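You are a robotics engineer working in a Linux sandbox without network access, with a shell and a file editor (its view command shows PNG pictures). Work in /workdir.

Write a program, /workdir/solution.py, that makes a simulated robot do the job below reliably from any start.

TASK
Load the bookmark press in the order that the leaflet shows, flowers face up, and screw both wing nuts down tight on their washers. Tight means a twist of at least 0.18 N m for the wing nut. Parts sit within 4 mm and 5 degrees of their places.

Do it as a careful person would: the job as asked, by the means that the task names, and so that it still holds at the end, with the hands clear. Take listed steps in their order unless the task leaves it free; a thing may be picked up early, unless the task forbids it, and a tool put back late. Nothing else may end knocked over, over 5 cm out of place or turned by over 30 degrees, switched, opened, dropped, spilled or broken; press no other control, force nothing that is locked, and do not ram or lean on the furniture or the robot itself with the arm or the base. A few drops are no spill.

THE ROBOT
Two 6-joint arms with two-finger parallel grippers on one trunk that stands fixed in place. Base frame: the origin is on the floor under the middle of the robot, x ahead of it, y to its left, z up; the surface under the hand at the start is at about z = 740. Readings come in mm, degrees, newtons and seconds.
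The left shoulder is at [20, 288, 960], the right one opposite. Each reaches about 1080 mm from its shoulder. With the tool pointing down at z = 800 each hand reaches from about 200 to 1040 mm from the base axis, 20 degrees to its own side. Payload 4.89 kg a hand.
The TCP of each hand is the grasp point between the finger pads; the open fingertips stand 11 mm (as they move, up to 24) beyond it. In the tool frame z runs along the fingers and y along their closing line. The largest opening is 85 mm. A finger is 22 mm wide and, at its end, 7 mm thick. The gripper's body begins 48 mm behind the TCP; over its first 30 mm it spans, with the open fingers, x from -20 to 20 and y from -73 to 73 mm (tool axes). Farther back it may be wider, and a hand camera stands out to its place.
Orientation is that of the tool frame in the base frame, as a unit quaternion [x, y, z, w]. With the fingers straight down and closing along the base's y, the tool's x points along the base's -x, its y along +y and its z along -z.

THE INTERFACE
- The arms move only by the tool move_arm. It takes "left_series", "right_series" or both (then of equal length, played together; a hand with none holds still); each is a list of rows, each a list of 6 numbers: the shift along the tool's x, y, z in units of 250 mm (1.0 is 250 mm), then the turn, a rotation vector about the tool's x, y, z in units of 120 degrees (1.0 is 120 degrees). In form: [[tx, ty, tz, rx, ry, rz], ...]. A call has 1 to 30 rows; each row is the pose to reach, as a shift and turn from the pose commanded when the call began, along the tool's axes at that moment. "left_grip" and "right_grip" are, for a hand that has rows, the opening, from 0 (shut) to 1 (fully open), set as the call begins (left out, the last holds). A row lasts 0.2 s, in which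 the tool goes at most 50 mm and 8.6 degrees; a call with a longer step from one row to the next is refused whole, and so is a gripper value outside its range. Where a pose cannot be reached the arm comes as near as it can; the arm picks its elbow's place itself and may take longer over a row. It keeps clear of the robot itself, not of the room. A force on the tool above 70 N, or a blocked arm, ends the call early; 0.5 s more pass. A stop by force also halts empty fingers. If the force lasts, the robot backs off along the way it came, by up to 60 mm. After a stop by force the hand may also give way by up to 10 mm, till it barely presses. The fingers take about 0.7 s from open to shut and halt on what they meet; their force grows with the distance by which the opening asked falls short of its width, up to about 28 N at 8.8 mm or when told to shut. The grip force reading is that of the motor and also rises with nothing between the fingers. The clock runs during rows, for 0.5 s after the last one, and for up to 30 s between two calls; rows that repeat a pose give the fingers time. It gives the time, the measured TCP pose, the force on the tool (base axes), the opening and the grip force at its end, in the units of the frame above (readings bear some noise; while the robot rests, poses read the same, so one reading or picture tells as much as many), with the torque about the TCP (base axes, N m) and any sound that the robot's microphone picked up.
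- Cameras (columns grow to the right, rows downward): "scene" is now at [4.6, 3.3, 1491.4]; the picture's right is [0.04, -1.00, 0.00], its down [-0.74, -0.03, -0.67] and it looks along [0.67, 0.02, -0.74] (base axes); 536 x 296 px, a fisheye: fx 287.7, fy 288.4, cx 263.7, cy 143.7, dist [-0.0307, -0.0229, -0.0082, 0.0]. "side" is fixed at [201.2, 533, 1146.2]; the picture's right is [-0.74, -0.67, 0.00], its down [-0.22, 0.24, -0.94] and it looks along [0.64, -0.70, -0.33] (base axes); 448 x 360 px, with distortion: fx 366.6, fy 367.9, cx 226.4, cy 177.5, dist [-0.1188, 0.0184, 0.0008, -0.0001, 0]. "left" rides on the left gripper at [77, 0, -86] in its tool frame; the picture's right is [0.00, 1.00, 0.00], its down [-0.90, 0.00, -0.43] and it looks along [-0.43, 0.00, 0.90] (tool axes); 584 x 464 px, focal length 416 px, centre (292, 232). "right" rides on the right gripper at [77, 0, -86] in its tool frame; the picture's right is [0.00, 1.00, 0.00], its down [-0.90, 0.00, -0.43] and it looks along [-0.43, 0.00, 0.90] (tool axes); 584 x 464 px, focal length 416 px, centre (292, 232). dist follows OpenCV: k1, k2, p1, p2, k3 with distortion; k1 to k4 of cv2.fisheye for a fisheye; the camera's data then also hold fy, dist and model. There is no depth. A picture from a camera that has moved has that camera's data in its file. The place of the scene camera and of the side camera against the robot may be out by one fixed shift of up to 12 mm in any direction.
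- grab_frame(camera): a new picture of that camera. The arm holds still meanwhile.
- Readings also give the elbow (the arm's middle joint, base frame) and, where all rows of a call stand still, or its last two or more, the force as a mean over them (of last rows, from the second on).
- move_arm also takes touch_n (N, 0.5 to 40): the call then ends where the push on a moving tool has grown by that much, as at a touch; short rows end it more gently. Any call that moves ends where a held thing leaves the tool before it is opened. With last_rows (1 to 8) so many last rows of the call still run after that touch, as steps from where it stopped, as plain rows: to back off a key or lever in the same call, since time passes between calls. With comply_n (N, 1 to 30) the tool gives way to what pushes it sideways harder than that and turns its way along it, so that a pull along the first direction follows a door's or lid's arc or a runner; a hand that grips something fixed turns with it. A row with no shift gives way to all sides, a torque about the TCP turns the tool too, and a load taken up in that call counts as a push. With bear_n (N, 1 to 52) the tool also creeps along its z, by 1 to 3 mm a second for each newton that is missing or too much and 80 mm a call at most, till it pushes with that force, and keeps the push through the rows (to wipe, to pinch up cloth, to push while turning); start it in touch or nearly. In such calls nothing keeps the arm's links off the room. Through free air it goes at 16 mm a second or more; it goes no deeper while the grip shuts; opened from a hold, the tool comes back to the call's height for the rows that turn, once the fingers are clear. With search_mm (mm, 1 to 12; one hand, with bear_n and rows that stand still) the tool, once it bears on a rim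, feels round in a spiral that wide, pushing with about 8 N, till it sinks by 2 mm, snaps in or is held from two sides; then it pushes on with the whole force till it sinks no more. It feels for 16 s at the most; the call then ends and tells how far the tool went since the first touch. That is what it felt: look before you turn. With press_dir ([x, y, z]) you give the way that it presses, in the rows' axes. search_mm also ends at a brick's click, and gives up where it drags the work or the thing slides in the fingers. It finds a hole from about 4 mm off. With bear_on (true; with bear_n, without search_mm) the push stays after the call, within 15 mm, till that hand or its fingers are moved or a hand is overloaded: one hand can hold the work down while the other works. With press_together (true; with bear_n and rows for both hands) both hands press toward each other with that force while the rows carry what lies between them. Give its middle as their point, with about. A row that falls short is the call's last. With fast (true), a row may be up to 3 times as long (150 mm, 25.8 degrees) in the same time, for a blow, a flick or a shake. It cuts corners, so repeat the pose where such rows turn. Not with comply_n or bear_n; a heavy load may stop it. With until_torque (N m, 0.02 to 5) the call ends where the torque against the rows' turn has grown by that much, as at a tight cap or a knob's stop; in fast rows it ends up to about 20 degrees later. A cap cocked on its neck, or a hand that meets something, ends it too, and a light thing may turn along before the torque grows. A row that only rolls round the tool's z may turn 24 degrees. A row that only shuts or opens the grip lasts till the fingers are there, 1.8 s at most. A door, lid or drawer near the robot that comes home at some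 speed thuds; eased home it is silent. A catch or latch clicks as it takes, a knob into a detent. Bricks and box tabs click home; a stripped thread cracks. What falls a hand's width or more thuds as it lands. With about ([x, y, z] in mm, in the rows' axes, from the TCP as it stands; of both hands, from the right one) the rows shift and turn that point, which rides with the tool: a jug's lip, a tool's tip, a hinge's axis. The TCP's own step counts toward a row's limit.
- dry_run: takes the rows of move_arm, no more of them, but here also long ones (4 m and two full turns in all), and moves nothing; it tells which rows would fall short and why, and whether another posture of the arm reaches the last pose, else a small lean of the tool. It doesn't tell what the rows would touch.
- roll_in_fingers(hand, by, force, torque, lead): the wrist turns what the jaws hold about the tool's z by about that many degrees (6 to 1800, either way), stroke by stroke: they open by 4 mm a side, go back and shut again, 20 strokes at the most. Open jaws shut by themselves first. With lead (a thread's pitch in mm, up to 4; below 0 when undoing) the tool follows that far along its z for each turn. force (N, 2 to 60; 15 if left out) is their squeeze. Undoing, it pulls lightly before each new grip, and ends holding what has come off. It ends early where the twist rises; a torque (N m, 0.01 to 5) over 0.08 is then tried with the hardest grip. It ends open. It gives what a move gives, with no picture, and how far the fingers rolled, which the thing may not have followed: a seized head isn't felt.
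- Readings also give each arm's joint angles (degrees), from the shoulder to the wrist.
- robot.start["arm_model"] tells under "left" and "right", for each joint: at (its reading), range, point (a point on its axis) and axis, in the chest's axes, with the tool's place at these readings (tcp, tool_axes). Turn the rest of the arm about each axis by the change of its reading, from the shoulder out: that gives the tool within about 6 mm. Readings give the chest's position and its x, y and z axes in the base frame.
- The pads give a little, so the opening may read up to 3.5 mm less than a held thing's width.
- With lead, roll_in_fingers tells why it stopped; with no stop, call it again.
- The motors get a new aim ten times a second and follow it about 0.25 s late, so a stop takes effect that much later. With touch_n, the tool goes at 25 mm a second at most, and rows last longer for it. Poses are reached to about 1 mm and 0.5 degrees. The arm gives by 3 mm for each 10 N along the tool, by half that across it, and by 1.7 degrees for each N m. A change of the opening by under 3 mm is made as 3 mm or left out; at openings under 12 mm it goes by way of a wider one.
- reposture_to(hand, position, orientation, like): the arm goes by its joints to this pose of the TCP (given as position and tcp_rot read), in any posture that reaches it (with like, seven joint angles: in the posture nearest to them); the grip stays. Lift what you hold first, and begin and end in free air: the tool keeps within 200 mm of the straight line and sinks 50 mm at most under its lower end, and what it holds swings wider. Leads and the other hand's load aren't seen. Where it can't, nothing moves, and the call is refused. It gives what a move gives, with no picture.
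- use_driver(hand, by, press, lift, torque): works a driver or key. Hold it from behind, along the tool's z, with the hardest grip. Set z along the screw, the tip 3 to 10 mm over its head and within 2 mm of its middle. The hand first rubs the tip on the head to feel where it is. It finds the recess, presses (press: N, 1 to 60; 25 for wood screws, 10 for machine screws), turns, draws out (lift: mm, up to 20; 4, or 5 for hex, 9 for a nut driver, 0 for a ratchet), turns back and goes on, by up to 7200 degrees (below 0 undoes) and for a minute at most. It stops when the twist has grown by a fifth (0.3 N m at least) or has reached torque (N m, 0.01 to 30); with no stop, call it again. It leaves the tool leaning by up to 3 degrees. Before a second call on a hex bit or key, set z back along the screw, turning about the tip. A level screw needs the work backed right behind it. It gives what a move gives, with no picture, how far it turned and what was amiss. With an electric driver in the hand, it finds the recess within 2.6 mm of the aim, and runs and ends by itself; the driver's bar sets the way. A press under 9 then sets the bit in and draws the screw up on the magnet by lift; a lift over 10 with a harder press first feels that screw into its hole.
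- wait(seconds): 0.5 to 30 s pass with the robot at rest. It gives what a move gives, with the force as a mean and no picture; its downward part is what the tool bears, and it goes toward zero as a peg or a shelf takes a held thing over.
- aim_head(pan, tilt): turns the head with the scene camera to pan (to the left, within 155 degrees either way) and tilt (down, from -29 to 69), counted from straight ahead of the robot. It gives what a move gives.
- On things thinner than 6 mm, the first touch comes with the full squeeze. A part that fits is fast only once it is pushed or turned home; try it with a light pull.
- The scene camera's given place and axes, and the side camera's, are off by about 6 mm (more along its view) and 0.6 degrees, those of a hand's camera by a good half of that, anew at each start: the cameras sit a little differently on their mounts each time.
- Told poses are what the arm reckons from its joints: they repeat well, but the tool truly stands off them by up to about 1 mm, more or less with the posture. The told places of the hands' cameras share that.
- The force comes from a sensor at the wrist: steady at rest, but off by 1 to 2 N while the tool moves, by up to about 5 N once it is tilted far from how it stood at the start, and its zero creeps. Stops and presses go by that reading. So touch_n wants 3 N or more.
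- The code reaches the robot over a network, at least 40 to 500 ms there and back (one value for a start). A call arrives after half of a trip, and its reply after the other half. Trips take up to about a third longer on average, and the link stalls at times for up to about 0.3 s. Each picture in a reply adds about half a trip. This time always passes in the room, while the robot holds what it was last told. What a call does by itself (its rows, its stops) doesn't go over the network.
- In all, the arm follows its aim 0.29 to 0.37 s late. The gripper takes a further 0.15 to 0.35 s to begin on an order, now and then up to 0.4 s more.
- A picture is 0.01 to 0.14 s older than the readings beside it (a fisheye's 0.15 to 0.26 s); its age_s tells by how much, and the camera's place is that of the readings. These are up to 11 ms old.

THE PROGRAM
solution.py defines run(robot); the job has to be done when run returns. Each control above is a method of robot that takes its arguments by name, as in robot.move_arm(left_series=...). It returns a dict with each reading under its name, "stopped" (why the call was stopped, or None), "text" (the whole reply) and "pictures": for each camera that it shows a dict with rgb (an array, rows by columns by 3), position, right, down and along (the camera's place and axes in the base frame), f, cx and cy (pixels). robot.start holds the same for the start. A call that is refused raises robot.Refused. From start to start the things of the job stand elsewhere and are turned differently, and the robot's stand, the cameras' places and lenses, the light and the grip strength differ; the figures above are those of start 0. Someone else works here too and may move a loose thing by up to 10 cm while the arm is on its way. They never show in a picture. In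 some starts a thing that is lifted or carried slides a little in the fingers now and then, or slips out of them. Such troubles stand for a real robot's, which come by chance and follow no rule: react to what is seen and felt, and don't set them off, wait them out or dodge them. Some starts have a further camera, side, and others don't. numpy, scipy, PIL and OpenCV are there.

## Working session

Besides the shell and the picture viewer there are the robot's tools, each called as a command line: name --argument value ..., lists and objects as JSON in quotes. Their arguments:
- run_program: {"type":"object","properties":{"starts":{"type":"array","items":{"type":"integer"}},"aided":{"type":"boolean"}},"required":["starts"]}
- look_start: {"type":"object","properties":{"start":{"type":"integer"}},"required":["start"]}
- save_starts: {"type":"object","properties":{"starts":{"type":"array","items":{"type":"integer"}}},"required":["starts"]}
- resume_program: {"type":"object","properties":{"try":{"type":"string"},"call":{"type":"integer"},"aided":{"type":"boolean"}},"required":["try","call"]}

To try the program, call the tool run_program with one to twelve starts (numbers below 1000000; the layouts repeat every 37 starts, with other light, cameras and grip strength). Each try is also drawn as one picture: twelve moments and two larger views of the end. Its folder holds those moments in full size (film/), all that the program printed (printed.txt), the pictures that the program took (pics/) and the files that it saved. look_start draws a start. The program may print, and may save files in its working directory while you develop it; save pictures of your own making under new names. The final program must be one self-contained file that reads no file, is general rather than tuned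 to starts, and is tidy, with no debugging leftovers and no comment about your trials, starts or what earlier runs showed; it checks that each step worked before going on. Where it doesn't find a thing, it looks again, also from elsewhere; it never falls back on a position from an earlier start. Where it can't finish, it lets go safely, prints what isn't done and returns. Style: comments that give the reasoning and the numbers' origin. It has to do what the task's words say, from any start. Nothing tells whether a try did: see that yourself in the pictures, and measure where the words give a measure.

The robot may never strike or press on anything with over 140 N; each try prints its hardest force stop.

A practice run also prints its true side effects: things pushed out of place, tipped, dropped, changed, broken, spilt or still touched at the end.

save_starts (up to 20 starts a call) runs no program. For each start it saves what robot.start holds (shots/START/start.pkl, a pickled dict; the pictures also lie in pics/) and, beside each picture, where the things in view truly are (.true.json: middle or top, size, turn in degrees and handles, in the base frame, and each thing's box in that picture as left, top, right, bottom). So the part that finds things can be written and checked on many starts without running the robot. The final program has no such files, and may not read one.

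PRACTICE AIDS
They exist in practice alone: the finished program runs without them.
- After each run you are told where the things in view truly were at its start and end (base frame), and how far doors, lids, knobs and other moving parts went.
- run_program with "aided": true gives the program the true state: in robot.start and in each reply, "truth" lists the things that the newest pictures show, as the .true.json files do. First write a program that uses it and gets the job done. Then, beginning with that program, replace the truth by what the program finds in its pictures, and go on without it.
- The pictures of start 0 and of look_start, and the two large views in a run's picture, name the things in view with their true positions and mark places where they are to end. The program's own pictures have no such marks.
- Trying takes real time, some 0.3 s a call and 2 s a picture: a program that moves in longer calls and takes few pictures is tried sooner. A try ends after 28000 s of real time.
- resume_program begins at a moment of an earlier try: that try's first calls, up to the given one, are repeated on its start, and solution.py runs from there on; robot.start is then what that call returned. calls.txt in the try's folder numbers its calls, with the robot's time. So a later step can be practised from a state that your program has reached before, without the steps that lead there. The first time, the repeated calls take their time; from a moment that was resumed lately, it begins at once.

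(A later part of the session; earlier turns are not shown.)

```bash
cd /workdir && cat src/f_job.py | head -420
```

```text
# ---------------------------------------------------------------------------------------------
# The job
# ---------------------------------------------------------------------------------------------
TWIST = 0.35       # N m: twice what the task asks, as the wrist's reading scatters by 0.03
WING_ROOM = 46     # an opening that clears a nut's wings however they stand


class Job:
    def __init__(self, robot):
        self.hands = [Hand(robot, "left"), Hand(robot, "right")]
        self.bench = Bench()
        self.press = self.bench.press
        self.order = None        # the layers as the leaflet shows them
        self.surveyed = False
        self.origin = None       # where the part in hand was taken from, and at what yaw of the tool
        self.searches = []       # the goes that are left at fetching a part that has fallen

    def other(self, hand):
        return self.hands[hand is self.hands[0]]

    def use(self, hand):
        self.other(hand).park()
        return hand

    # -- getting to know the table ----------------------------------------------------------------
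    def look_around(self, hand, yaw):
        """Four views of this hand's side of the table, from 380 mm: about a pixel a millimetre."""
        self.use(hand)
        ys = (-90, 130) if hand.side == "left" else (-170, -430)
        views = []
        for x, y in ((720, ys[0]), (930, ys[0]), (930, ys[1]), (720, ys[1])):
            hand.travel(hand.viewpoint(np.array([x, y, hand.table]), 380, yaw), rest=2, opening=OPEN)
            views.append(hand.look())
        return views

    def touch_table(self, hand, views):
        """Feel the table's height with shut fingers, on the roomiest bare spot in easy reach."""
        bench = Bench()
        bench.map_table(views)
        room = bench.room([]) * (hand.distance(bench.cells) < hand.span - 25)
        pose = make_pose(bench.cells.reshape(-1, 2)[room.argmax()], TABLE + tip_length(0))
        hand.travel(raised(pose, 25), opening=0)
        touched = hand.feel(raised(pose, -15))
        if not touched or abs(hand.position[2] - pose[2]) > 4:
            raise Trouble("the table wasn't felt where it should be")
        hand.table = hand.position[2] - tip_length(0)
        hand.go(raised(pose, 60), rest=0)

    def calibrate(self, hand, views):
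        """Find how the camera really sits on the hand, from six views of one blotter's flowers."""
        sheets = [thing for view in views for kind in SHEETS for thing in find_loose(view, kind)]
        # The blotter's height has to be known: one that is level with the others is on its rest.
        blotters = [sheet for sheet in sheets if sheet.kind in BLOTTERS
                    and abs(sheet.z - np.median([other.z for other in sheets])) < 4]
        if not blotters:
            raise Trouble("no blotter was seen")
        blotter = min(blotters, key=lambda thing: hand.distance(thing.xy))
        blotter.place[2] = hand.table + REST_TOP
        across, views = half_turn(blotter.yaw + 90), []
        # Turns about the tool tell where the camera is, changes of height how it is tilted, and
        # level shifts how it is turned.
        for yaw, height, ahead, aside in ((0, 85, 20, 0), (0, 160, 20, 70), (0, 160, -70, -70),
                                          (-90, 85, 0, 0), (90, 85, 0, 0), (120, 120, 20, 0)):
            yaw += across
            xy = blotter.xy + ahead * unit(yaw) + aside * unit(yaw + 90)
            hand.travel(make_pose(xy, hand.table + height, yaw), rest=2, opening=OPEN)
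            views.append(hand.look())
        error, misfit = fit_mount(views, blotter)
        debug("cal", hand.side, hand.table, error, misfit)
        if misfit > 0.5:
            raise Trouble("the camera's views don't agree")
        hand.mount_error, hand.calibrated = error, True

    def survey(self):
        """Find the press and all loose parts; from other sides too, if any don't show."""
        self.let_go()
        if self.searches:
            self.retrieve(*self.searches.pop(0))
            self.searches = []
        views = []
        for yaw in (0, 70, -70):
            for hand in self.hands:
                new = self.look_around(hand, yaw)
                if not hand.calibrated:
                    self.touch_table(hand, new)
                    self.calibrate(hand, [view.anew() for view in new])
                views += [view.anew() for view in new]
            self.surveyed = self.bench.take_stock(views)
            debug("stock", self.press.place, self.press.layers[-1], [(t.kind, *t.xy.astype(int).tolist()) for t in self.bench.loose])
            if self.surveyed and not self.bench.missing():
                return
        if not self.surveyed:
            raise Trouble("the press wasn't seen")

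    def study_leaflet(self):
        """The leaflet stands behind the kit, at some 1130 mm. The hand that is leant toward it has
        its camera below the fingers, so the picture is upside down."""
        hand = self.use(self.hands[1])
        middle = np.mean([thing.xy[1] for thing in self.bench.rests + [self.press]])
        for x, aside in itertools.product((790, 750), (0, -60, 60, -120, 120)):
            hand.travel(make_pose((x, middle + aside), TABLE + 260, 0, (54, 0)), rest=2, opening=OPEN)
            self.order = read_leaflet(hand.look().rgb[::-1, ::-1])
            if self.order:
                print("The leaflet's order:", ", ".join(self.order))
                hand.park()
                return
        hand.park()
        raise Trouble("the leaflet couldn't be read")

    # -- close looks ------------------------------------------------------------------------------
    def look_at(self, hand, thing, yaw):
        """Measure a loose part's place from nearby, just before it is touched. Returns whether
        it is still where the plans were made for."""
        distance, row = (200, 110) if thing.kind in SMALL else (230, 220)
        pose = hand.viewpoint(np.array([*thing.xy, thing.top]), distance, yaw, row)
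        self.use(hand).travel(raised(pose, max(0, TRAVEL_Z - pose[2])), rest=2, opening=OPEN)
        view = hand.look()
        others = [other for other in self.bench.all(thing.kind) if other is not thing]
        seen = min((seen for seen in find_loose(view, thing.kind)
                    if all(other.distance(seen.xy) > 0 for other in others)),
                   key=lambda seen: np.linalg.norm(seen.xy - thing.xy), default=None)
        if seen is None:
            raise Trouble(f"the {thing.kind} isn't where it was")
        if thing.kind in BLOTTERS and not face_of(view, seen)[1]:
            raise Trouble(f"the {thing.kind} blotter doesn't lie flowers up")
        moved = np.linalg.norm(seen.xy - thing.xy)
        # A picture tells a part's height to 2 or 3 mm; what it can lie on tells the rest.
        supports = hand.table + np.array([0, REST_TOP] if thing.kind in SHEETS else [0])
        thing.place = view.lay(seen, supports[np.abs(supports - seen.z).argmin()]).place
        return moved < 8

    def look_at_press(self, hand, end):
        """Check the top layer, and measure the studs from straight above the one at this end: the
        layers have 1.2 mm of play on them, which is all that the next one has to spare."""
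        press, kind = self.press, self.press.layers[-1]
        pose = hand.camera_over(press.stud(end).xy, TRAVEL_Z, press.inward(end))
        self.use(hand).travel(pose, rest=2, opening=OPEN)
        view = hand.look()
        press.place[2] = hand.table
        top = press.refit(view, (0, 1, 2, 5), 7)
        debug("top", kind, top and (top.top - press.top, face_of(view, top)))
        if top is None or abs(top.top - press.top) > 5 or face_of(view, top)[0] != kind:
            raise Trouble(f"the press doesn't show where it was, with the {kind} on top")
        press.seen_at(top.xy, top.yaw, hand.table)
        if "nut" in press.fittings[end]:
            near = find_hub(view, press.nut(end, 4))
        else:
            near = find_stud(view, press.stud(end), 6)
        if near is None:
            raise Trouble("the stud doesn't show where it should")
        press.place[:2] += near - press.stud(end).xy
        if "nut" not in press.fittings[-end]:
            far, seen, found = fit_outline(view, flanks_outline(press.top - press.z + 8),
                                           press.stud(-end).place, (0, 1), (6, 3, 2))
            debug("far", far - press.stud(-end).place, seen, found)
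            if found[:2].min() > 0.5:
                yaw = heading(far[:2] - near)
                press.seen_at(near + STUD_SPAN * unit(yaw), yaw, hand.table)
        if kind == "board" and press.shows_on(view, end) != press.fittings[end][:2]:
            press.fittings[end] = press.shows_on(view, end)
            raise Trouble("the stud doesn't carry what it should")
        return view

    # -- taking and putting down ------------------------------------------------------------------
    def pick(self, grip):
        """Take a part that has just been looked at."""
        hand, thing, pose = grip.hand, grip.thing, grip.pose()
        hand.travel(raised(pose, 24), opening=grip.opening, rest=3)
        view = hand.look()
        if thing is self.press:
            there = thing.refit(view, (0, 1), 3)
        else:
            self.press.hide_in(view)
            hidden = thing.kind in SMALL and view.sees(thing.corners()).mean() < 0.5
            there = hidden or refit(view, thing, (0, 1), 3)
        if not there:
            raise Trouble(f"the {thing.kind} has been moved")
        if hand.feel(pose, step=4):
            if hand.position[2] > pose[2] + 1.5:
                raise Trouble(f"the fingers met something beside the {thing.kind}")
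            pose[2] = hand.position[2] + 0.5
        hand.settle(pose, 0.5)
        gap = hand.grip(0)
        debug("pick", hand.side, thing.kind, thing.place, "miss", hand.pose - pose, "gap", gap)
        if not GRIP_WIDTH[thing.kind] - 4 < gap < grip.widest + 2.5:
            raise Trouble(f"the {thing.kind} wasn't gripped")
        # The pads have centred it and turned it into line.
        across = unit(pose[3] + 90)
        thing.place[:2] -= across * (across @ (thing.xy - hand.position[:2]))
        thing.place[5] += half_turn(hand.pose[3] - thing.yaw)
        hand.take(thing)
        self.origin = thing.place.copy(), pose[3]
        if thing is not self.press:
            self.bench.loose.remove(thing)

    def carry(self, hand, *poses):
        """Take the load through these poses no higher than it takes to clear things by 6 mm, so
        that it has little way to fall if it slips."""
        relief, bulk = self.bench.relief(hand.held), hand.bulk()
        height, last = -np.inf, hand.aim

        def reach(pose):
            if np.abs(hand.aim - [*pose[:2], height, *pose[3:]]).max() > 1:
                hand.go(raised(pose, height - pose[2]), step=25, rest=0)

        for goal in poses:
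            count = max(np.linalg.norm(goal[:2] - last[:2]) / 8, np.abs(goal[3:] - last[3:]).max() / 4)
            for pose in np.linspace(last, goal, int(count) + 2):
                points = bulk @ axes_of(pose).T
                least = (self.bench.at_cells(relief, pose[:2] + points[:, :2]) - points[:, 2]).max() + 6
                if least > height:
                    if np.isfinite(height):
                        reach(last)
                    height = max(least + 3, hand.aim[2])
                    reach(last)
                last = pose
            reach(goal)

    def check_hold(self, hand, view):
        """Measure how the part lies in the fingers. Returns how far that differs from before."""
        before = hand.load()
        free = {"washer": (0, 1), "nut": (0, 1, 5)}.get(hand.held, (0, 1, 2, 4, 5))
        thing = refit(view, before, free, 7, held_washer_outline if hand.held == "washer" else None)
        if thing is None:
            raise Trouble(f"the {hand.held} doesn't sit in the fingers as it should")
        slid = np.linalg.norm(thing.corners() - before.corners(), axis=1).max()
        # A small part is seen at a slant here, less well than it was before the grip.
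        if thing.kind not in SMALL or np.linalg.norm(thing.xy - before.xy) > 0.8:
            hand.take(thing)
        return slid

    def release(self, hand, opening):
        hand.grip(opening)
        hand.held = None
        hand.go(raised(hand.aim, 24), step=10, rest=0)

    def put_down(self, hand, xy, z, yaw):
        pose = hand.pose_for(xy, z + 0.3, yaw)
        self.carry(hand, pose)
        hand.feel(pose, step=3)
        thing = hand.load()
        self.release(hand, hand.gap + 12)
        if thing.kind == "base":
            self.press.place = np.array([*thing.xy, z, 0, 0, thing.yaw])
        else:
            self.bench.loose.append(Thing(thing.kind, [*thing.xy, z, 0, 0, thing.yaw]))

    def put_back(self, hand):
        """Put the load down where it was taken from, with the fingers standing as they did there."""
        place, yaw = self.origin
        self.put_down(hand, place[:2], place[2], hand.load().yaw + yaw - hand.aim[3])

    def retrieve(self, hand, lost, go):
        """Find a part that has slipped out of the fingers here, and put it back where it was taken
        from. Each further go looks from other sides and tries the next best grip."""
        press, kind, views = self.press, lost.kind, []
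        for yaw in (-90, -10, 70):
            pose = hand.viewpoint(np.array([*lost.xy, hand.table + 20]), 310, yaw + 25 * go, 215)
            self.use(hand).travel(pose, rest=2, opening=OPEN)
            views.append(hand.look())
        # It may have fallen onto the studs, which is where it was to go.
        if kind in SMALL:
            for end, parts in press.fittings.items():
                if len(parts) == SMALL.index(kind) and press.stud(end).distance(lost.xy) < 12:
                    if press.shows_on(self.look_at_press(hand, end), end) != parts:
                        return parts.append(kind)
            fitted = [Thing(kind, press.stud(end).place) for end in (1, -1) if kind in press.fittings[end]]
            thing = find_fallen_small(views, lost, self.bench.loose + fitted)
        elif kind != "base" and any(press.find_in(view, press.layers + [kind]) for view in views):
            return press.layers.append(kind)
        else:
            thing = find_fallen_slab(views, lost, self.bench.loose + [press] * (kind != "base"))
        if thing is None or not (poses := fallen_grips(self.bench, hand, thing)):
            raise Trouble(f"the fallen {kind} can't be got at")
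        pose = poses[go % len(poses)]
        # The fingers come along their own line, and go on till they touch what the part lies on.
        along = np.append(axes_of(pose)[:, 2], [0, 0, 0])
        hand.travel(pose + along * (TRAVEL_Z - pose[2]) / along[2], opening=GRIP_WIDTH[kind] + 12)
        hand.feel(pose + 4 * along, step=4)
        if abs(hand.grip(0, hand.aim - 0.4 * along) - GRIP_WIDTH[kind]) > 4:
            raise Trouble(f"the fallen {kind} wasn't gripped")
        hand.take(thing)
        self.put_back(hand)

    # -- bringing things within reach -------------------------------------------------------------
    def shift(self, thing, keep_off=()):
        """Take a small part to where either hand can grip it plainly."""
        grip = (find_grip(self.bench, thing, self.hands)
                or find_grip(self.bench, thing, self.hands, rough=True))
        if grip is None:
            raise Trouble(f"no hand can get at the {thing.kind}")
        spot = choose_spot(self.bench, grip, self.hands, keep_off)
        if self.look_at(grip.hand, thing, grip.yaw):
            self.pick(grip)
            self.put_down(grip.hand, spot, thing.z, thing.yaw)

    def plain_grip(self, slab, hand, yaw):
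        """The grip of a slab nearest to this yaw, once no small part lies under the fingers."""
        grip = Grip(hand, slab, min(tool_yaws(slab.yaw), key=lambda other: abs(other - yaw)))
        for thing in self.bench.in_the_way(grip.pose(), grip.opening, slab):
            if thing.kind in SMALL:
                self.shift(thing, [slab])
        return grip

    def site_press(self):
        site, in_the_way = choose_site(self.bench, self.hands)
        debug("site", site.place, [(t.kind, t.xy) for t in in_the_way])
        for thing in in_the_way:
            self.shift(thing, [site])
        hand = nearest(self.hands, self.press)
        grip = self.plain_grip(self.press, hand, 0)
        self.look_at_press(hand, min((1, -1), key=lambda end: abs(self.press.inward(end) - grip.yaw)))
        self.pick(grip)
        turn = min(tool_yaws(site.yaw) - hand.aim[3], key=abs)
        self.put_down(hand, site.xy, hand.table, self.press.yaw + turn)

    def rake(self, slab):
        """Draw a slab nearer with two fingertips behind its far edge. A leant tool reaches 100 mm
        farther than an upright one, but couldn't grip so thin an edge."""
        hand, way = nearest(self.hands, slab), raked(slab, self.hands)
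        for thing in self.bench.all(*SMALL):
            met = min(thing.distance(footprint(place.xy, place.yaw)).min() for place in way) < 2
            # One that lies too near the slab to be gripped is pushed along.
            if met and find_grip(self.bench, thing, self.hands, rough=True):
                return self.shift(thing, way)
        yaw, opening = half_turn(slab.yaw + 90), 40    # so open, the fingers pass between the battens
        tips = max(slab.z + (-0.7 if on_rest(hand, slab) else 1.0), slab.top - 9)

        def behind(place, gap):
            for lean in range(0, 45, 2):    # leant farther, the camera would graze the table
                # The fingers' leaning flank meets the slab's upper edge before their tips do.
                beyond = WIDTH / 2 + gap + (slab.top - tips) * np.tan(np.radians(lean))
                pose = edge_pose(place.xy + beyond * unit(yaw), tips, yaw, lean, opening)
                if hand.reaches(pose):
                    return pose
            raise Trouble(f"the {slab.kind} is out of reach")

        start, stroke = behind(slab, 7), [behind(place, 0) for place in way]
        debug("rake", hand.side, slab.kind, slab.place, start, stroke[-1], [t.kind for p in stroke for t in self.bench.in_the_way(p, opening, slab)])
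        hand.travel(raised(start, 24), opening=opening, rest=3)
        if hand.feel(start, step=3):
            raise Trouble(f"the fingers met something behind the {slab.kind}")
        hand.go(*stroke, step=5, touch_n=10)
        clear = shifted(hand.aim, 5 * unit(yaw))
        hand.go(clear, raised(clear, 24), step=10, rest=0)
        slab.place = way[-1].place

    # -- loading ----------------------------------------------------------------------------------
    def load_layer(self, kind):
        press = self.press
        slabs = self.bench.all(kind)
        if not slabs:
            raise Trouble(f"no {kind} is to be seen")
        # Of the cards, the one that is easiest to reach.
        hand, slab = min(itertools.product(self.hands, slabs), key=lambda pair: pair[0].distance(pair[1].xy))
        end = press.near_end(hand)
        grip = self.plain_grip(slab, hand, press.inward(end))
        self.look_at_press(hand, end)
        if not self.look_at(hand, slab, grip.yaw):
            return
        if not hand.reaches(raised(grip.pose(), 30)):
            return self.rake(slab)
        self.pick(grip)
        self.thread_slab(hand, end)
        # A sheet is let go of a little high, as the fingertips stand out below it.
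        self.lower(hand, press.top + (3.5 if kind in SHEETS else 0.3))
        self.release(hand, WIDTH + 14)
        press.layers.append(kind)

    def thread_slab(self, hand, end):
        """Bring the holes over the studs, the nearer of which shows through its hole, and start
        the slab on them."""
        press, stud = self.press, self.press.stud(end)
        yaw = hand.load().yaw + press.inward(end) - hand.aim[3]
        yaw = press.yaw + 180 * round((yaw - press.yaw) / 180)
        # It comes in end-on along the line of the studs: should it fall on one, it then tips
        # lengthwise and stays face up, where a sidelong fall would roll it over.
        axis = end * unit(press.yaw)
        beside = shifted(hand.aim, max(LENGTH + 15 - (hand.load().xy - press.xy) @ axis, 0) * axis)
        gate = hand.pose_for(press.xy + (LENGTH + 15) * axis, 0, yaw)
        self.carry(hand, beside, gate)
        hand.go(raised(hand.aim, stud.top + 15 - hand.load().z), rest=0)
        for _ in range(5):
            pose = hand.pose_for(press.xy, stud.top + 5, yaw)
            hand.travel(pose, height=pose[2])
            hand.settle(pose)
            view = hand.look()
            if self.check_hold(hand, view) > 1.5:
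                continue
            # The arm's own error changes by up to 1.5 mm between the two looks at this stud.
            seen = find_stud(view, stud, 2.4)
            if seen is None or np.linalg.norm(seen - stud.xy) > 2.0:
                raise Trouble("the stud doesn't show through the hole")
            pose = hand.pose_for(press.xy + seen - stud.xy, stud.top + 5, yaw)
            hand.settle(pose)
            touched = hand.feel(raised(pose, -13))
            # A slab that has come down on a stud's end tilts in the fingers before it is felt.
            slid = self.check_hold(hand, hand.look())
            debug("in", touched, slid, hand.force)
            if slid < 2.0 and hand.load().z < stud.top - 4:
                return
        raise Trouble(f"the {hand.held} wouldn't go on the studs")

    def lower(self, hand, z):
        """Slide the held part down the studs. Its rubbing on them may be taken for a touch."""
        pose = raised(hand.aim, z - hand.load().z)
        for _ in range(3):
            if not hand.feel(pose, step=5) or hand.position[2] < pose[2] + 2:
                break
        debug("lower", hand.pose - pose, hand.force)

    def fit(self, kind):
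        """Put a washer or a nut on one of the studs that wait for it."""
        press, things = self.press, self.bench.all(kind)
        if not things:
            raise Trouble(f"no {kind} is to be seen")
        ends = [end for end, parts in press.fittings.items() if len(parts) == SMALL.index(kind)]
        ways = [(grip, end) for hand, end, thing in itertools.product(self.hands, ends, things)
```

```bash
cd /workdir && sed -n 420,560p src/f_job.py && cat src/g_run.py && cat src/c_fallen.py && cat dev/rec.py && cat dev/x2.py
```

```text
        ways = [(grip, end) for hand, end, thing in itertools.product(self.hands, ends, things)
                if hand.distance(press.stud(end).xy) < hand.span
                and (grip := find_grip(self.bench, thing, [hand]))]
        if not ways:
            return self.shift(things[0])
        grip, end = min(ways, key=lambda way: way[0].hand.distance(way[0].thing.xy)
                        + way[0].hand.distance(press.stud(way[1]).xy))
        hand = grip.hand
        self.look_at_press(hand, end)
        if not self.look_at(hand, grip.thing, grip.yaw):
            return
        self.pick(grip)
        self.start_on_stud(hand, end)
        if kind == "washer":
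            self.lower(hand, press.top + 1)
            self.release(hand, GRIP_WIDTH[kind] + 12)
        else:
            # The thread takes within a turn, if the nut is pushed lightly meanwhile.
            hand.roll(220, 8, bear_n=6)
            hand.grip(WING_ROOM)
            hand.aim = hand.pose.copy()
            self.release(hand, WING_ROOM)
        press.fittings[end].append(kind)

    def start_on_stud(self, hand, end):
        stud = self.press.stud(end)
        # A nut is set on with the wrist wound back for its first turn.
        yaw = hand.load().yaw + (110 - hand.aim[3] if hand.held == "nut" else 0)
        self.carry(hand, hand.pose_for(stud.xy, 0, yaw))
        for _ in range(3):
            hand.go(raised(hand.aim, stud.top + 6 - hand.load().z), rest=2)
            self.check_hold(hand, hand.look())
            pose = hand.pose_for(stud.xy, stud.top + 3, yaw)
            hand.settle(pose, 0.25)
            touched = hand.feel(raised(pose, -10.5), step=1.5)
            debug("start", touched, hand.load().z - stud.top, hand.force)
            if hand.load().z < stud.top - 4:
                return
        raise Trouble(f"the {hand.held} wouldn't go on the stud")

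    # -- tightening -------------------------------------------------------------------------------
    def hold_press(self, hand, end):
        """Clamp this end of the press, which would spin at a third of the twist. The hand leans out
        to leave the other one room, and its body stays above a nut at this end."""
        press, away = self.press, end * unit(self.press.yaw)
        pose = make_pose(press.xy + 70 * away, hand.table + 33, press.inward(end), -25 * away)
        pose[:3] -= tip_length(WIDTH) * axes_of(pose)[:, 2]
        hand.travel(raised(pose, 70), opening=80)
        if hand.feel(pose, step=5) or abs(hand.grip(0) - WIDTH) > 3:
            raise Trouble("the press couldn't be held")

    def tighten(self, end):
        press = self.press
        hand = self.hands[int(press.stud(end).xy[1] < press.xy[1])]
        view = self.look_at_press(hand, end)
        nut = press.nut(end)
        middle = hand.facing(nut.xy)
        wings = wing_heading(view, press.nut(end, 4).place)[0]
        # The pads are long enough to hold the hub from this one height all its way down.
        pose = make_pose(nut.xy, nut.z + 2.5 + tip_length(GRIP_WIDTH["nut"]),
                         middle + 45 + half_turn(wings - middle - 45))
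        hand.travel(raised(pose, 45), opening=WING_ROOM)
        self.hold_press(self.other(hand), -end)
        if hand.feel(pose, step=4):
            raise Trouble("the fingers met something beside the nut")
        # The thread's pitch is 1 mm and the nut takes it 7 mm above the washer: 14 half turns.
        for stroke in range(20):
            # A light push in the first stroke, in case the thread hasn't taken yet.
            if self.turn_nut(hand, pose, middle - 90, {} if stroke else {"bear_n": 4}):
                break
            hand.roll(-180, 24)
            pose[3] = hand.aim[3]
        else:
            raise Trouble("the nut doesn't come tight")
        height = nut_height(hand.look(), nut)
        debug("seated", height)
        if height > 2.5:
            raise Trouble("the nut has jammed above its washer")
        press.fittings[end].append("tight")
        self.let_go()

    def turn_nut(self, hand, pose, last_yaw, push):
        """One stroke: grip, turn as far as this yaw, let go. Returns whether the nut is tight."""
        zero, twist = hand.torque[2], 0.0
        if hand.grip(0, pose) < 10:
            raise Trouble("the nut wasn't gripped")
        # A turning wrist reads up to 0.12 N m off, so a stop only says when to look closer.
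        while (twist < TWIST and hand.aim[3] > last_yaw + 1
               and hand.roll(hand.aim[3] - last_yaw, 12, until_torque=0.2, **push)):
            # At rest the reading is true. The hub slips in the pads until the wings bear on them;
            # from there the twist rises by 0.1 N m a degree.
            for _ in range(6):
                hand.roll(2.0 if hand.torque[2] - zero < TWIST / 2 else 1.2, 3)
                debug("twist", hand.pose[3], hand.torque[2] - zero)
                if (twist := hand.torque[2] - zero) >= TWIST:
                    break
        debug("stroke", twist, hand.gap, hand.pose, hand.force, hand.torque)
        hand.grip(WING_ROOM)
        return twist >= TWIST

    # -- the whole --------------------------------------------------------------------------------
    def let_go(self):
        """Put back what a hand still holds, open the fingers, and raise both hands."""
        for hand in self.hands:
            if hand.held and hand.grip(0) > GRIP_WIDTH[hand.held] - 5:
                self.put_back(hand)
            elif hand.held:
                self.searches = [(hand, hand.load(), go) for go in range(4)]
            hand.held = None
            if hand.aim[2] < TRAVEL_Z - 1:
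                hand.grip(hand.gap + 14)
                hand.move(raised(hand.aim, TRAVEL_Z - hand.aim[2]), step=15)

    def undone(self):
        """The steps that are still to do, in words."""
        press = self.press
        layers = self.order[len(press.layers):] if self.order else ["all the layers"]
        return [f"put on {kind}" for kind in layers] + [
            words for parts in press.fittings.values()
            for words in ("put on a washer", "put on a wing nut", "tighten it")[len(parts):]]

    def next_step(self):
        """What is to be done now, as a name and a call; None when the job is done."""
        press, fittings = self.press, self.press.fittings
        if not self.surveyed:
            return "look over the table", self.survey
        if self.order is None:
            return "read the leaflet", self.study_leaflet
        if all("tight" in parts for parts in fittings.values()):
            return None
        if not well_sited(self.bench, self.hands):
            return "bring the press within both hands' reach", self.site_press
        if len(press.layers) < len(self.order):
            kind = self.order[len(press.layers)]
            return f"put on layer {len(press.layers)} ({kind})", lambda: self.load_layer(kind)
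        if not all(fittings.values()):
            return "put on a washer", lambda: self.fit("washer")
        for end, parts in fittings.items():
            if parts[-1] == "nut":
                return "tighten a wing nut", lambda: self.tighten(end)
        return "put on a wing nut", lambda: self.fit("nut")


def run(robot):
    job = Job(robot)
    # A mishap costs two turns, a look and another go; fetching a part may take two more.
    least_left, turns = np.inf, 0
    while (step := job.next_step()) and turns < 14:
        name, action = step
        try:
            action()
        except (Trouble, robot.Refused) as trouble:
            print(f"While trying to {name}: {trouble}")
            job.surveyed = False
        turns += 1
        if job.order and len(job.undone()) < least_left:
            least_left, turns = len(job.undone()), 0
    for action in (job.let_go, *(hand.park for hand in job.hands)):
        try:
            action()
        except (Trouble, robot.Refused) as trouble:
            print(f"While drawing the hands back: {trouble}")
    print("Not done: " + ", ".join(job.undone()) if job.undone() else "The job is done.")


def find_fallen_slab(views, lost, others):
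    """The slab that was lost here, at whatever slant it has come to lie; None if it doesn't show.
    Its colour has to show inside its outline and not outside, in all views at once."""
    names = [list(COLOURS).index(name) for name in ALIKE.get(lost.kind, [lost.kind])]
    evidence = []
    for view in views:
        for other in others:
            if other.kind in ALIKE.get(lost.kind, ()):
                view.hide(other.corners())
        image = np.where(np.isin(view.labels, names), 1, -1) * view.clear
        evidence.append(cv2.GaussianBlur(image.astype(np.float32), (0, 0), 1))
    points, weights = [], []
    for beyond in (-8, -4, -1.3, 1.3, 4, 8):
        x, y = LENGTH / 2 + beyond, WIDTH / 2 + beyond
        points += [(along, side * y) for along in np.linspace(-78, 78, 7) for side in (1, -1)]
        points += [(end * x, across) for across in np.linspace(-18, 18, 4) for end in (1, -1)]
        weights += [-np.sign(beyond)] * 22
    points = at_height(points, SIZE[lost.kind][2] / 2)

    def score(places):
        turns = Rotation.from_euler("xyz", places[:, 3:], degrees=True).as_matrix()
        world = points @ turns.transpose(0, 2, 1) + places[:, None, :3]
        return np.mean([read_at(image, view.project(world)) * weights
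                        for image, view in zip(evidence, views)], (0, 2))

    # Scatter guesses, and breed from the best of them with less and less scatter.
    random, scope = np.random.default_rng(0), np.array([90, 90, 45, 40, 30, 60])
    places = [*lost.xy, views[0].table + 40, 0, 0, lost.yaw] + scope * random.uniform(-1, 1, (12000, 6))
    for scatter in np.geomspace(0.25, 0.004, 40):
        best = places[np.argsort(-score(places))[:60]]
        places = np.vstack([best, np.repeat(best, 12, 0) + scatter * scope * random.normal(size=(720, 6))])
    debug("fallen", best[0], score(best[:1]))
    return Thing(lost.kind, best[0]) if score(best[:1]) > 0.4 else None


def find_fallen_small(views, lost, others):
    """The washer or nut that was lost; None if it doesn't show. It may have come to lie on
    something, so its height is the one at which two views agree on its place."""
    find, pairs = find_washers if lost.kind == "washer" else find_nuts, []
    for z in views[0].table + np.arange(0, 70, 4):
        seen = [[thing for thing in find(view, z)
                 if all(other.distance(thing.xy) > 0 for other in others if other.kind == lost.kind)]
                for view in views]
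        pairs += [(np.linalg.norm(one.xy - two.xy), one) for lists in itertools.combinations(seen, 2)
                  for one, two in itertools.product(*lists)]
    apart, thing = min(pairs, key=lambda pair: pair[0], default=(np.inf, None))
    debug("fallen", apart, thing and thing.place)
    return thing if apart < 2.5 else None


# ---- development only: record every view, log every call ----
import pickle as _pk, inspect, traceback, sys as _sys
REC=[]; JOB=[]; LOG=open('log.txt','w')
np.set_printoptions(precision=2,suppress=True,linewidth=250,legacy='1.25')
def debug(*what): print('   >>',*what,file=LOG); LOG.flush()
def _look(self):
    g=self.robot.grab_frame(camera=self.side); v=View(self,g['pictures'][self.side])
    names=[f.function for f in inspect.stack()[1:4]]
    REC.append(dict(name=names[0],by=names[1],n=self.robot.n,side=self.side,tcp=self.position.copy(),gap=self.gap,table=self.table,mount=self.mount_error.copy(),colour=self.table_colour,pic=g['pictures'][self.side],truth=g.get('truth'),
       load=(self.held,self.load().place) if self.held else None, press=(JOB[0].press.place.copy(),list(JOB[0].press.layers),{k:list(v) for k,v in JOB[0].press.fittings.items()})))
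    debug('view',len(REC)-1)
    return v
Hand.look=_look
def state(job):
    return _pk.dumps(dict(hands=[{k:v for k,v in h.__dict__.items() if k in('table','mount_error','table_colour','held','hold','parked','aim','calibrated')} for h in job.hands],
        loose=[(t.kind,t.place,t.quality) for t in job.bench.loose],rests=[(t.kind,t.place) for t in job.bench.rests],free=np.packbits(job.bench.free),press=(job.press.place,job.press.layers,job.press.fittings),
        job={k:v for k,v in job.__dict__.items() if k in('order','surveyed')}))
STATES={}
_ji=Job.__init__; _ns=Job.next_step
def _init(self,robot):
    _ji(self,robot); JOB[:]=[self]
    if 'STATE' in globals():
        st=_pk.loads(STATE)
        for h,d in zip(self.hands,st['hands']):
            h.__dict__.update(d)
            if np.abs(h.aim-h.pose).max()>2: h.aim=h.pose.copy()
        b=self.bench; b.loose=[Thing(*t) for t in st['loose']]; b.rests=[Thing(*t) for t in st['rests']]; b.free=np.unpackbits(st['free'])[:b.free.size].reshape(b.free.shape)>0
        self.press.place,self.press.layers,self.press.fittings=st['press']; self.__dict__.update(st['job'])
def _next(self):
    step=_ns(self); r=self.hands[0].robot; STATES[r.n]=state(self); debug('STEP',r.n,step and step[0]); return step
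Job.__init__=_init; Job.next_step=_next
class Logged:
    def __init__(s,robot): s.r=robot; s.start=robot.start; s.Refused=robot.Refused; s.n=0
    def __getattr__(s,name):
        def call(**k):
            s.n+=1
            a={key:(f'{len(v)} rows to {np.round(np.array(v[-1])*[250,250,250,120,120,120],1).tolist()}' if key.endswith('series') else round(v,2) if isinstance(v,float) else v) for key,v in k.items()}
            where=[f.function for f in inspect.stack()[1:8] if f.function not in('_call','move','go','_look','run','_run','<module>','<lambda>','_run_code')]
            LOG.write(f'#{s.n} {"<".join(where[:3])} {name} {a}\n')
            try: r=getattr(s.r,name)(**k)
            except s.Refused as e: debug('REFUSED',e); raise
            if name!='grab_frame':
                side='left' if 'left_series' in k else 'right'
                notes=[l for l in r['text'].split('\n') if not l.startswith(('left_','right_','time_s','chest','head')) and 'joints allow' not in l]
                LOG.write(f"   t={r['time_s']} p={pose_of(r[side+'_position'],Rotation.from_quat(r[side+'_tcp_rot']).as_matrix()).round(1)} F={r[side+'_ft_force']} T={r[side+'_torque']} gap={r[side+'_finger_gap']} {'NOTE '+str(notes) if notes else ''}\n")
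            LOG.flush(); return r
        return call
_run=run
def run(robot):
    try: _run(Logged(robot))
    except Exception: traceback.print_exc(file=_sys.stdout)
    for r in REC: r['pic']=dict(r['pic'],rgb=cv2.imencode('.png',np.ascontiguousarray(r['pic']['rgb']))[1])
    _pk.dump(REC,open('rec.pkl','wb')); _pk.dump(STATES,open('states.pkl','wb'))
    print('end',JOB[0].press.layers[-1],JOB[0].press.fittings)
def _run(robot):
    job=Job(robot); hand=job.hands[1]
    for kind,heights in (('washer',(90,90)),('nut',(9,9,27,27,50,90,90))):
        things=sorted(job.bench.all(kind),key=lambda t:hand.distance(t.xy))[:(1 if kind=='washer' else 2)]
        for h in heights:
            if not things: break
            t=things[0]
            g=find_grip(job.bench,t,[hand])
            job.look_at(hand,t,g.yaw); job.pick(g)
            xy=np.array([900.,-60-60*len(things)*(kind=='nut')+60*(kind=='washer')])
            job.carry(hand,hand.pose_for(xy+[-25,0],0,hand.load().yaw)); hand.go(raised(hand.aim,hand.table+h-hand.load().z))
            hand.move(shifted(hand.aim,[60,0]),step=25,opening=50); hand.held=None
            hand.travel(hand.viewpoint(np.array([*xy,hand.table]),250,0),rest=2,opening=OPEN); v=hand.look()
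            tr=[(x['centre'],x.get('yaw'),x.get('size')) for x in REC[-1]['truth'] if kind in x['name']]
            f=[s for s in find_loose(v,kind) if all(o.distance(s.xy)>0 for o in job.bench.all(kind))]
            print(kind,h,xy,tr,[s.place for s in f])
            if f: things[0]=f[0]; job.bench.loose.append(f[0])
            else:
                things.pop(0)
                near=min(tr,key=lambda x:np.linalg.norm(np.array(x[0][:2])-xy))[0]
                for yaw in (0,70,-70):
                    hand.travel(hand.viewpoint(np.array(near,float),170,yaw,150),rest=2); hand.look()
```

```bash
cd /workdir && cat src/d_bench.py src/e_plan.py
```

```text
# ---------------------------------------------------------------------------------------------
# What is known of the table
# ---------------------------------------------------------------------------------------------
class Press(Thing):
    """The base, with what has been put on it so far. Its two ends are called 1 and -1."""

    def __init__(self):
        super().__init__("base", np.zeros(6))
        self.layers = ["base"]
        self.fittings = {1: [], -1: []}    # "washer", "nut" and at last "tight", for either stud

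    top = property(lambda self: self.z + sum(SIZE[kind][2] for kind in self.layers))

    def wants(self):
        """How many parts of each kind are still to go on."""
        kit = Counter(BLOTTERS + ("card",) * 4 + ("board",) + SMALL * 2)
        return kit - Counter(self.layers + self.fittings[1] + self.fittings[-1])

    def refit(self, view, free, within):
        """The top layer as a view from above shows its long sides; the ends may be hidden."""
        kind = self.layers[-1]
        layer = Thing(kind, [*self.xy, self.top - SIZE[kind][2], 0, 0, self.yaw])
        layer = refit(view, layer, free, within, slab_outline(kind, 2))
        if layer:
            layer.place[:2] -= unit(self.yaw) * (unit(self.yaw) @ (layer.xy - self.xy))
        return layer

    def hide_in(self, view):
        """Leave out of a view what the press and the parts on its studs cover."""
        view.hide(self.corners())
        for end, parts in self.fittings.items():
            if parts:
                view.hide(self.nut(end).world(box_corners((-16, -16, -6), (16, 16, 24))))

    def stud(self, end):
        return Thing("stud", [*(self.xy + end * STUD_SPAN * unit(self.yaw)), self.z, 0, 0, 0])

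    def parts(self):
        """The stack and its studs, as things to keep clear of."""
        return [self, self.stud(1), self.stud(-1)]

    def nut(self, end, above=0.0):
        """A nut on this end's stud, so far above its washer."""
        return Thing("nut", [*self.stud(end).xy, self.top + SIZE["washer"][2] + above, 0, 0, 0])

    def near_end(self, hand):
        return min((1, -1), key=lambda end: hand.distance(self.stud(end).xy))

    def inward(self, end):
        """The tool's yaw that has the camera over this end's stud and the TCP over the middle."""
        return heading(-end * unit(self.yaw))

    def seen_at(self, xy, yaw, table):
        """Take over a sighting, so that the two ends keep their names."""
        self.place = np.array([*xy, table, 0, 0, self.yaw + half_turn(yaw - self.yaw)])

    def find_in(self, view, layers):
        """The last of these layers, if the view shows it with the studs through it."""
        *lower, kind = layers
        stack = sum(SIZE[layer][2] for layer in lower)
        underside = view.table + stack
        guesses = guess_slabs(view, kind, underside) + [[*self.xy, underside, 0, 0, self.yaw]]
        # On the sides that face the camera, the plainest edge is the layer's or the whole stack's.
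        return next((view.lay(slab, underside) for below in (stack, 0)
                     for slab in fit_slabs(view, kind, guesses, below)
                     if abs(slab.z - underside) < 10 and studs_show(view, slab)), None)

    def shows_on(self, view, end):
        """What a view from above shows on the stud at this end."""
        nut = self.nut(end)
        brass = view.tone(nut.world(ring_edge((0, 0, 0), 9.5, 36)[0]))[:, 2]
        metal = view.shows(nut.world(ring_edge((0, 0, HUB_TOP + 3), 5, 36)[0]), *METAL)
        debug("on stud", np.percentile(brass, [25, 50, 75]), metal.mean())
        return ["washer"] * bool(np.median(brass) < -0.55) + ["nut"] * bool(metal.mean() > 0.5)


class Bench:
    """The loose parts, the press, the rests, and where nothing else takes up the table."""
    PITCH = 3.0

    def __init__(self):
        self.loose, self.rests, self.press = [], [], Press()
        self.cells = grid(*WORK_AREA, self.PITCH)
        self.free = np.zeros(self.cells.shape[:2], bool)

    def map_table(self, views, movable=()):
        free = np.any([view.shows(at_height(self.cells, view.table), "table", "shade")
                       for view in views], 0)
        for thing in movable:
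            # In the views a part's top and its shadow lie beside its outline.
            free |= thing.distance(self.cells) < 10 + 0.4 * (thing.top - thing.z)
        # The floor can have the table's colour, but the table's wooden rim parts the two.
        patches = ndimage.label(ndimage.binary_opening(free, iterations=2))[0]
        self.free = patches == np.bincount(patches[patches > 0]).argmax()

    def take_stock(self, views):
        """Find everything anew. Returns whether the press was seen."""
        press = self.press
        # After a mishap the last layer may not have stayed on.
        for layers in [press.layers] + [press.layers[:-1]] * (len(press.layers) > 1):
            tops = [top for view in views if (top := press.find_in(view, layers))]
            if tops:
                top = max(tops, key=lambda top: top.quality)
                press.layers = layers
                press.seen_at(top.xy, top.yaw, views[0].table)
                break
        else:
            return False
        self.loose = []
        for view in views:
            press.hide_in(view)
        for kind, count in press.wants().items():
            things = [thing for view in views for thing in find_loose(view, kind)
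                      if press.distance(thing.xy) > 6]
            self.loose += distinct(things, 12 if kind in SMALL else 45)[:count]
        if not self.rests:
            self.rests = [Thing("rest", [*sheet.xy, press.z, 0, 0, sheet.yaw])
                          for sheet in self.all(*SHEETS)]
        self.map_table(views, self.loose + [press])
        return True

    def all(self, *kinds):
        return [thing for thing in self.loose if thing.kind in kinds]

    def missing(self):
        return self.press.wants() - Counter(thing.kind for thing in self.loose)

    def room(self, things):
        """For each cell, how far off the nearest of these things is, or anything not of the kit."""
        free = self.free.copy()
        for thing in list(things) + self.rests:
            free &= thing.distance(self.cells) > 0
        return ndimage.distance_transform_edt(np.pad(free, 1))[1:-1, 1:-1] * self.PITCH

    def relief(self, carried):
        """For each cell, the height of what stands within 10 mm. What isn't of the kit is taken
        to be as tall as the studs."""
        press = self.press
        things = self.rests + self.loose + press.parts() * (carried != "base")
        heights, strange = np.full(self.free.shape, press.z), ~self.free
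        for thing in things:
            near = thing.distance(self.cells) < 10
            heights[near] = np.maximum(heights[near], thing.top)
            strange &= ~near
        strange = ndimage.binary_dilation(ndimage.binary_opening(strange, iterations=2), iterations=3)
        return np.where(strange, press.z + STUD_TOP, heights)

    def at_cells(self, values, xy):
        return read_at(values.astype(np.float32), ((xy - WORK_AREA[0]) / self.PITCH)[..., ::-1])

    def in_the_way(self, pose, opening, of, margin=3.0):
        """What the gripper would come nearer than this to, at a pose for the part named."""
        things = self.loose + self.rests * (of.kind in SMALL) + self.press.parts() * (of.kind != "base")
        points = pose[:3] + skin(opening) @ axes_of(pose).T
        return [thing for thing in things if thing is not of and thing.distance(pose[:2]) < 200
                and thing.clearance(points) < margin]


# ---------------------------------------------------------------------------------------------
# Planning grips and places
# ---------------------------------------------------------------------------------------------
# What a small part needs between itself and the press to be gripped. A nut's wings dictate how the
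# gripper stands, so its wide side may face the press.
BERTH = {"washer": 16.0, "nut": 38.0}


def tool_yaws(yaw):
    """The one or two tool yaws along this line that the last joint reaches, the smaller first."""
    yaws = half_turn(yaw) + np.array([0, 180, -180])
    return yaws[np.abs(yaws) <= 140]


def edge_pose(xy, z, yaw, lean, gap):
    """The pose, leant away from the camera's side, that has the fingertips' lowest edge here."""
    pose = make_pose(xy, z, yaw, lean * unit(yaw))
    pose[:3] -= axes_of(pose) @ [FINGER_WIDTH / 2, 0, tip_length(gap)]
    return pose


def on_rest(hand, thing):
    return abs(thing.z - hand.table - REST_TOP) < 2


class Grip:
    """A way to take a part by its middle. A rough grip only serves to bring a small part to a
    better place: it may lean, and it leaves it to the pads to turn a nut's wings into line."""

    def __init__(self, hand, thing, yaw, lean=0.0, rough=False):
        self.hand, self.thing, self.yaw, self.lean, self.rough = hand, thing, yaw, lean, rough
        self.widest = SIZE[thing.kind][0] if rough else GRIP_WIDTH[thing.kind]
        self.opening = round(self.widest + 12)

    def pose(self):
        hand, thing, yaw = self.hand, self.thing, self.yaw
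        if not self.rough and thing.kind != "washer":
            yaw += half_turn(thing.yaw - yaw)
        # The fingertips go as low as they can on the thin parts, but stay off what these lie on.
        tips = {"washer": 1.2, "nut": 1.2, "board": 4.0, "base": 7.0}.get(thing.kind, 0.8)
        if on_rest(hand, thing):
            tips = REST_BAR_TOP + 0.5 - REST_TOP
        short = np.interp(self.lean, [0, 15], [FINGER_WIDTH / 2, 5])
        return edge_pose(thing.xy - short * unit(yaw), thing.z + tips, yaw, self.lean,
                         GRIP_WIDTH[thing.kind])


def find_grip(bench, thing, hands, rough=False):
    """The plainest grip that is in reach and has room, or None."""
    grips = []
    for hand in sorted(hands, key=lambda hand: hand.distance(thing.xy)):
        if rough or thing.kind == "washer":
            yaws = heading(hand.outward(thing.xy)) + np.array(sorted(range(-90, 91, 15), key=abs))
        else:
            yaws = tool_yaws(thing.yaw)
        grips += [Grip(hand, thing, yaw, lean, rough) for yaw in yaws
                  for lean in (range(0, 33, 4) if rough else [0])]
    grips = [grip for grip in grips if grip.hand.reaches(grip.pose())]
    ways = sorted(itertools.product(grips, (10, 3)), key=lambda way: (way[0].lean, -way[1]))
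    return next((grip for grip, margin in ways
                 if not bench.in_the_way(grip.pose(), grip.opening, thing, margin)), None)


def fallen_grips(bench, hand, thing):
    """The poses that straddle a fallen part square to its face, the roomiest first."""
    opening, ways = round(GRIP_WIDTH[thing.kind] + 12), []
    others = bench.loose + bench.rests + bench.press.parts() * (thing.kind != "base")
    offsets = range(-60, 61, 20) if thing.kind in SHEETS + ("board",) else [0]
    for yaw, along in itertools.product(range(0, 360, 30 if thing.kind == "washer" else 180), offsets):
        axes = turn_of(thing.place) @ turn_of([0, 0, 0, 0, 0, yaw]) @ DOWN
        pose = pose_of(thing.world([along, 0, 1.5 + tip_length(GRIP_WIDTH[thing.kind])]), axes)
        if abs(pose[3]) < 140 and hand.spare_reach(pose) > 0:
            points = pose[:3] + skin(opening) @ axes.T
            gaps = [max(points[:, 2].min() - hand.table, 0), *(other.clearance(points) for other in others)]
            ways.append((sum(1 / (gap + 0.3) for gap in gaps) + abs(along) / 40, pose))
    return [pose for _, pose in sorted(ways, key=lambda way: way[0])]


def nearest(hands, thing):
    return min(hands, key=lambda hand: hand.distance(thing.xy))


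def raked(slab, hands):
    """The places, 10 mm apart, that a slab passes when it is drawn broadside into reach."""
    hand, way = nearest(hands, slab), [slab]
    while hand.distance(way[-1].xy) > hand.span:
        if len(way) > 20:
            raise Trouble(f"the {slab.kind} can't be drawn into reach")
        way.append(Thing(slab.kind, shifted(way[-1].place, -10 * unit(half_turn(slab.yaw + 90)))))
    return way


def footprint(xy, yaw):
    """Points all over a slab's outline, for an array of places."""
    local = grid((-LENGTH / 2, -WIDTH / 2), (LENGTH, WIDTH), 1)[:177:16, :55:27].reshape(-1, 2)
    return np.asarray(xy)[..., None, :] + local @ np.array([unit(yaw), unit(yaw + 90)])


def well_sited(bench, hands):
    """Whether both hands can load the press, each can work its own stud from its own side, and
    the top board can be drawn into reach with room left for a finger."""
    press = bench.press
    return (all(hand.distance(press.xy) < hand.span for hand in hands)
            and abs(half_turn(press.yaw - 90)) < 30
            and all(raked(board, hands)[-1].distance(footprint(press.xy, press.yaw)).min() > 28
                    for board in bench.all("board")))


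def choose_site(bench, hands):
    """A place for the press where it is well sited and leaves room to draw the top board into
    reach, and the small parts that have to give way to it; as few of these as can be."""
    press = bench.press
    fixed = [thing for thing in bench.loose if thing.kind not in SMALL]
    room = bench.room(fixed)
    spots = bench.cells[::2, ::2].reshape(-1, 2)
    spots = spots[np.all([hand.distance(spots) < hand.span - 8 for hand in hands], 0)]
    boards = [raked(board, hands)[-1] for board in bench.all("board")]
    best = None
    for yaw in range(70, 111, 10):
        points = footprint(spots, yaw)
        spare = bench.at_cells(room, points).min(-1)
        for board in boards:
            spare = np.minimum(spare, board.distance(points).min(-1) - 35)
        cost = (np.linalg.norm(spots - press.xy, axis=1) / 200 + abs(yaw - 90) / 50
                + np.maximum(25 - spare, 0) / 6 + 100 * (spare < 8))
        for thing in bench.all(*SMALL):
            cost += thing.distance(points).min(-1) < BERTH[thing.kind]
        if best is None or cost.min() < best[0]:
            best = cost.min(), Thing("base", [*spots[cost.argmin()], press.z, 0, 0, yaw])
    if best[0] >= 100:
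        raise Trouble("there is no room for the press within both hands' reach")
    site = best[1]
    return site, [thing for thing in bench.all(*SMALL)
                  if thing.distance(footprint(site.xy, site.yaw)).min() < BERTH[thing.kind]]


def choose_spot(bench, grip, hands, keep_off):
    """Where to put a small part down: in both hands' reach, with room all round, near by."""
    thing = grip.thing
    room = bench.room([other for other in bench.loose if other is not thing])
    # The press is tall, so it wants a wider berth than the flat things.
    for other in [bench.press, *keep_off]:
        room = np.minimum(room, other.distance(bench.cells) - 25)
    score = np.minimum(room, 36) - np.linalg.norm(bench.cells - thing.xy, axis=-1) / 50
    score[np.any([hand.distance(bench.cells) > hand.span - 10 for hand in hands], 0)] = -np.inf
    for index in np.argsort(-score, axis=None)[:600:3]:
        spot = bench.cells.reshape(-1, 2)[index]
        pose = shifted(grip.pose(), spot - thing.xy)
        if room.flat[index] > 14 and not bench.in_the_way(pose, grip.opening, thing, 6):
            return spot
    raise Trouble(f"there is no room to put the {thing.kind} down")
```

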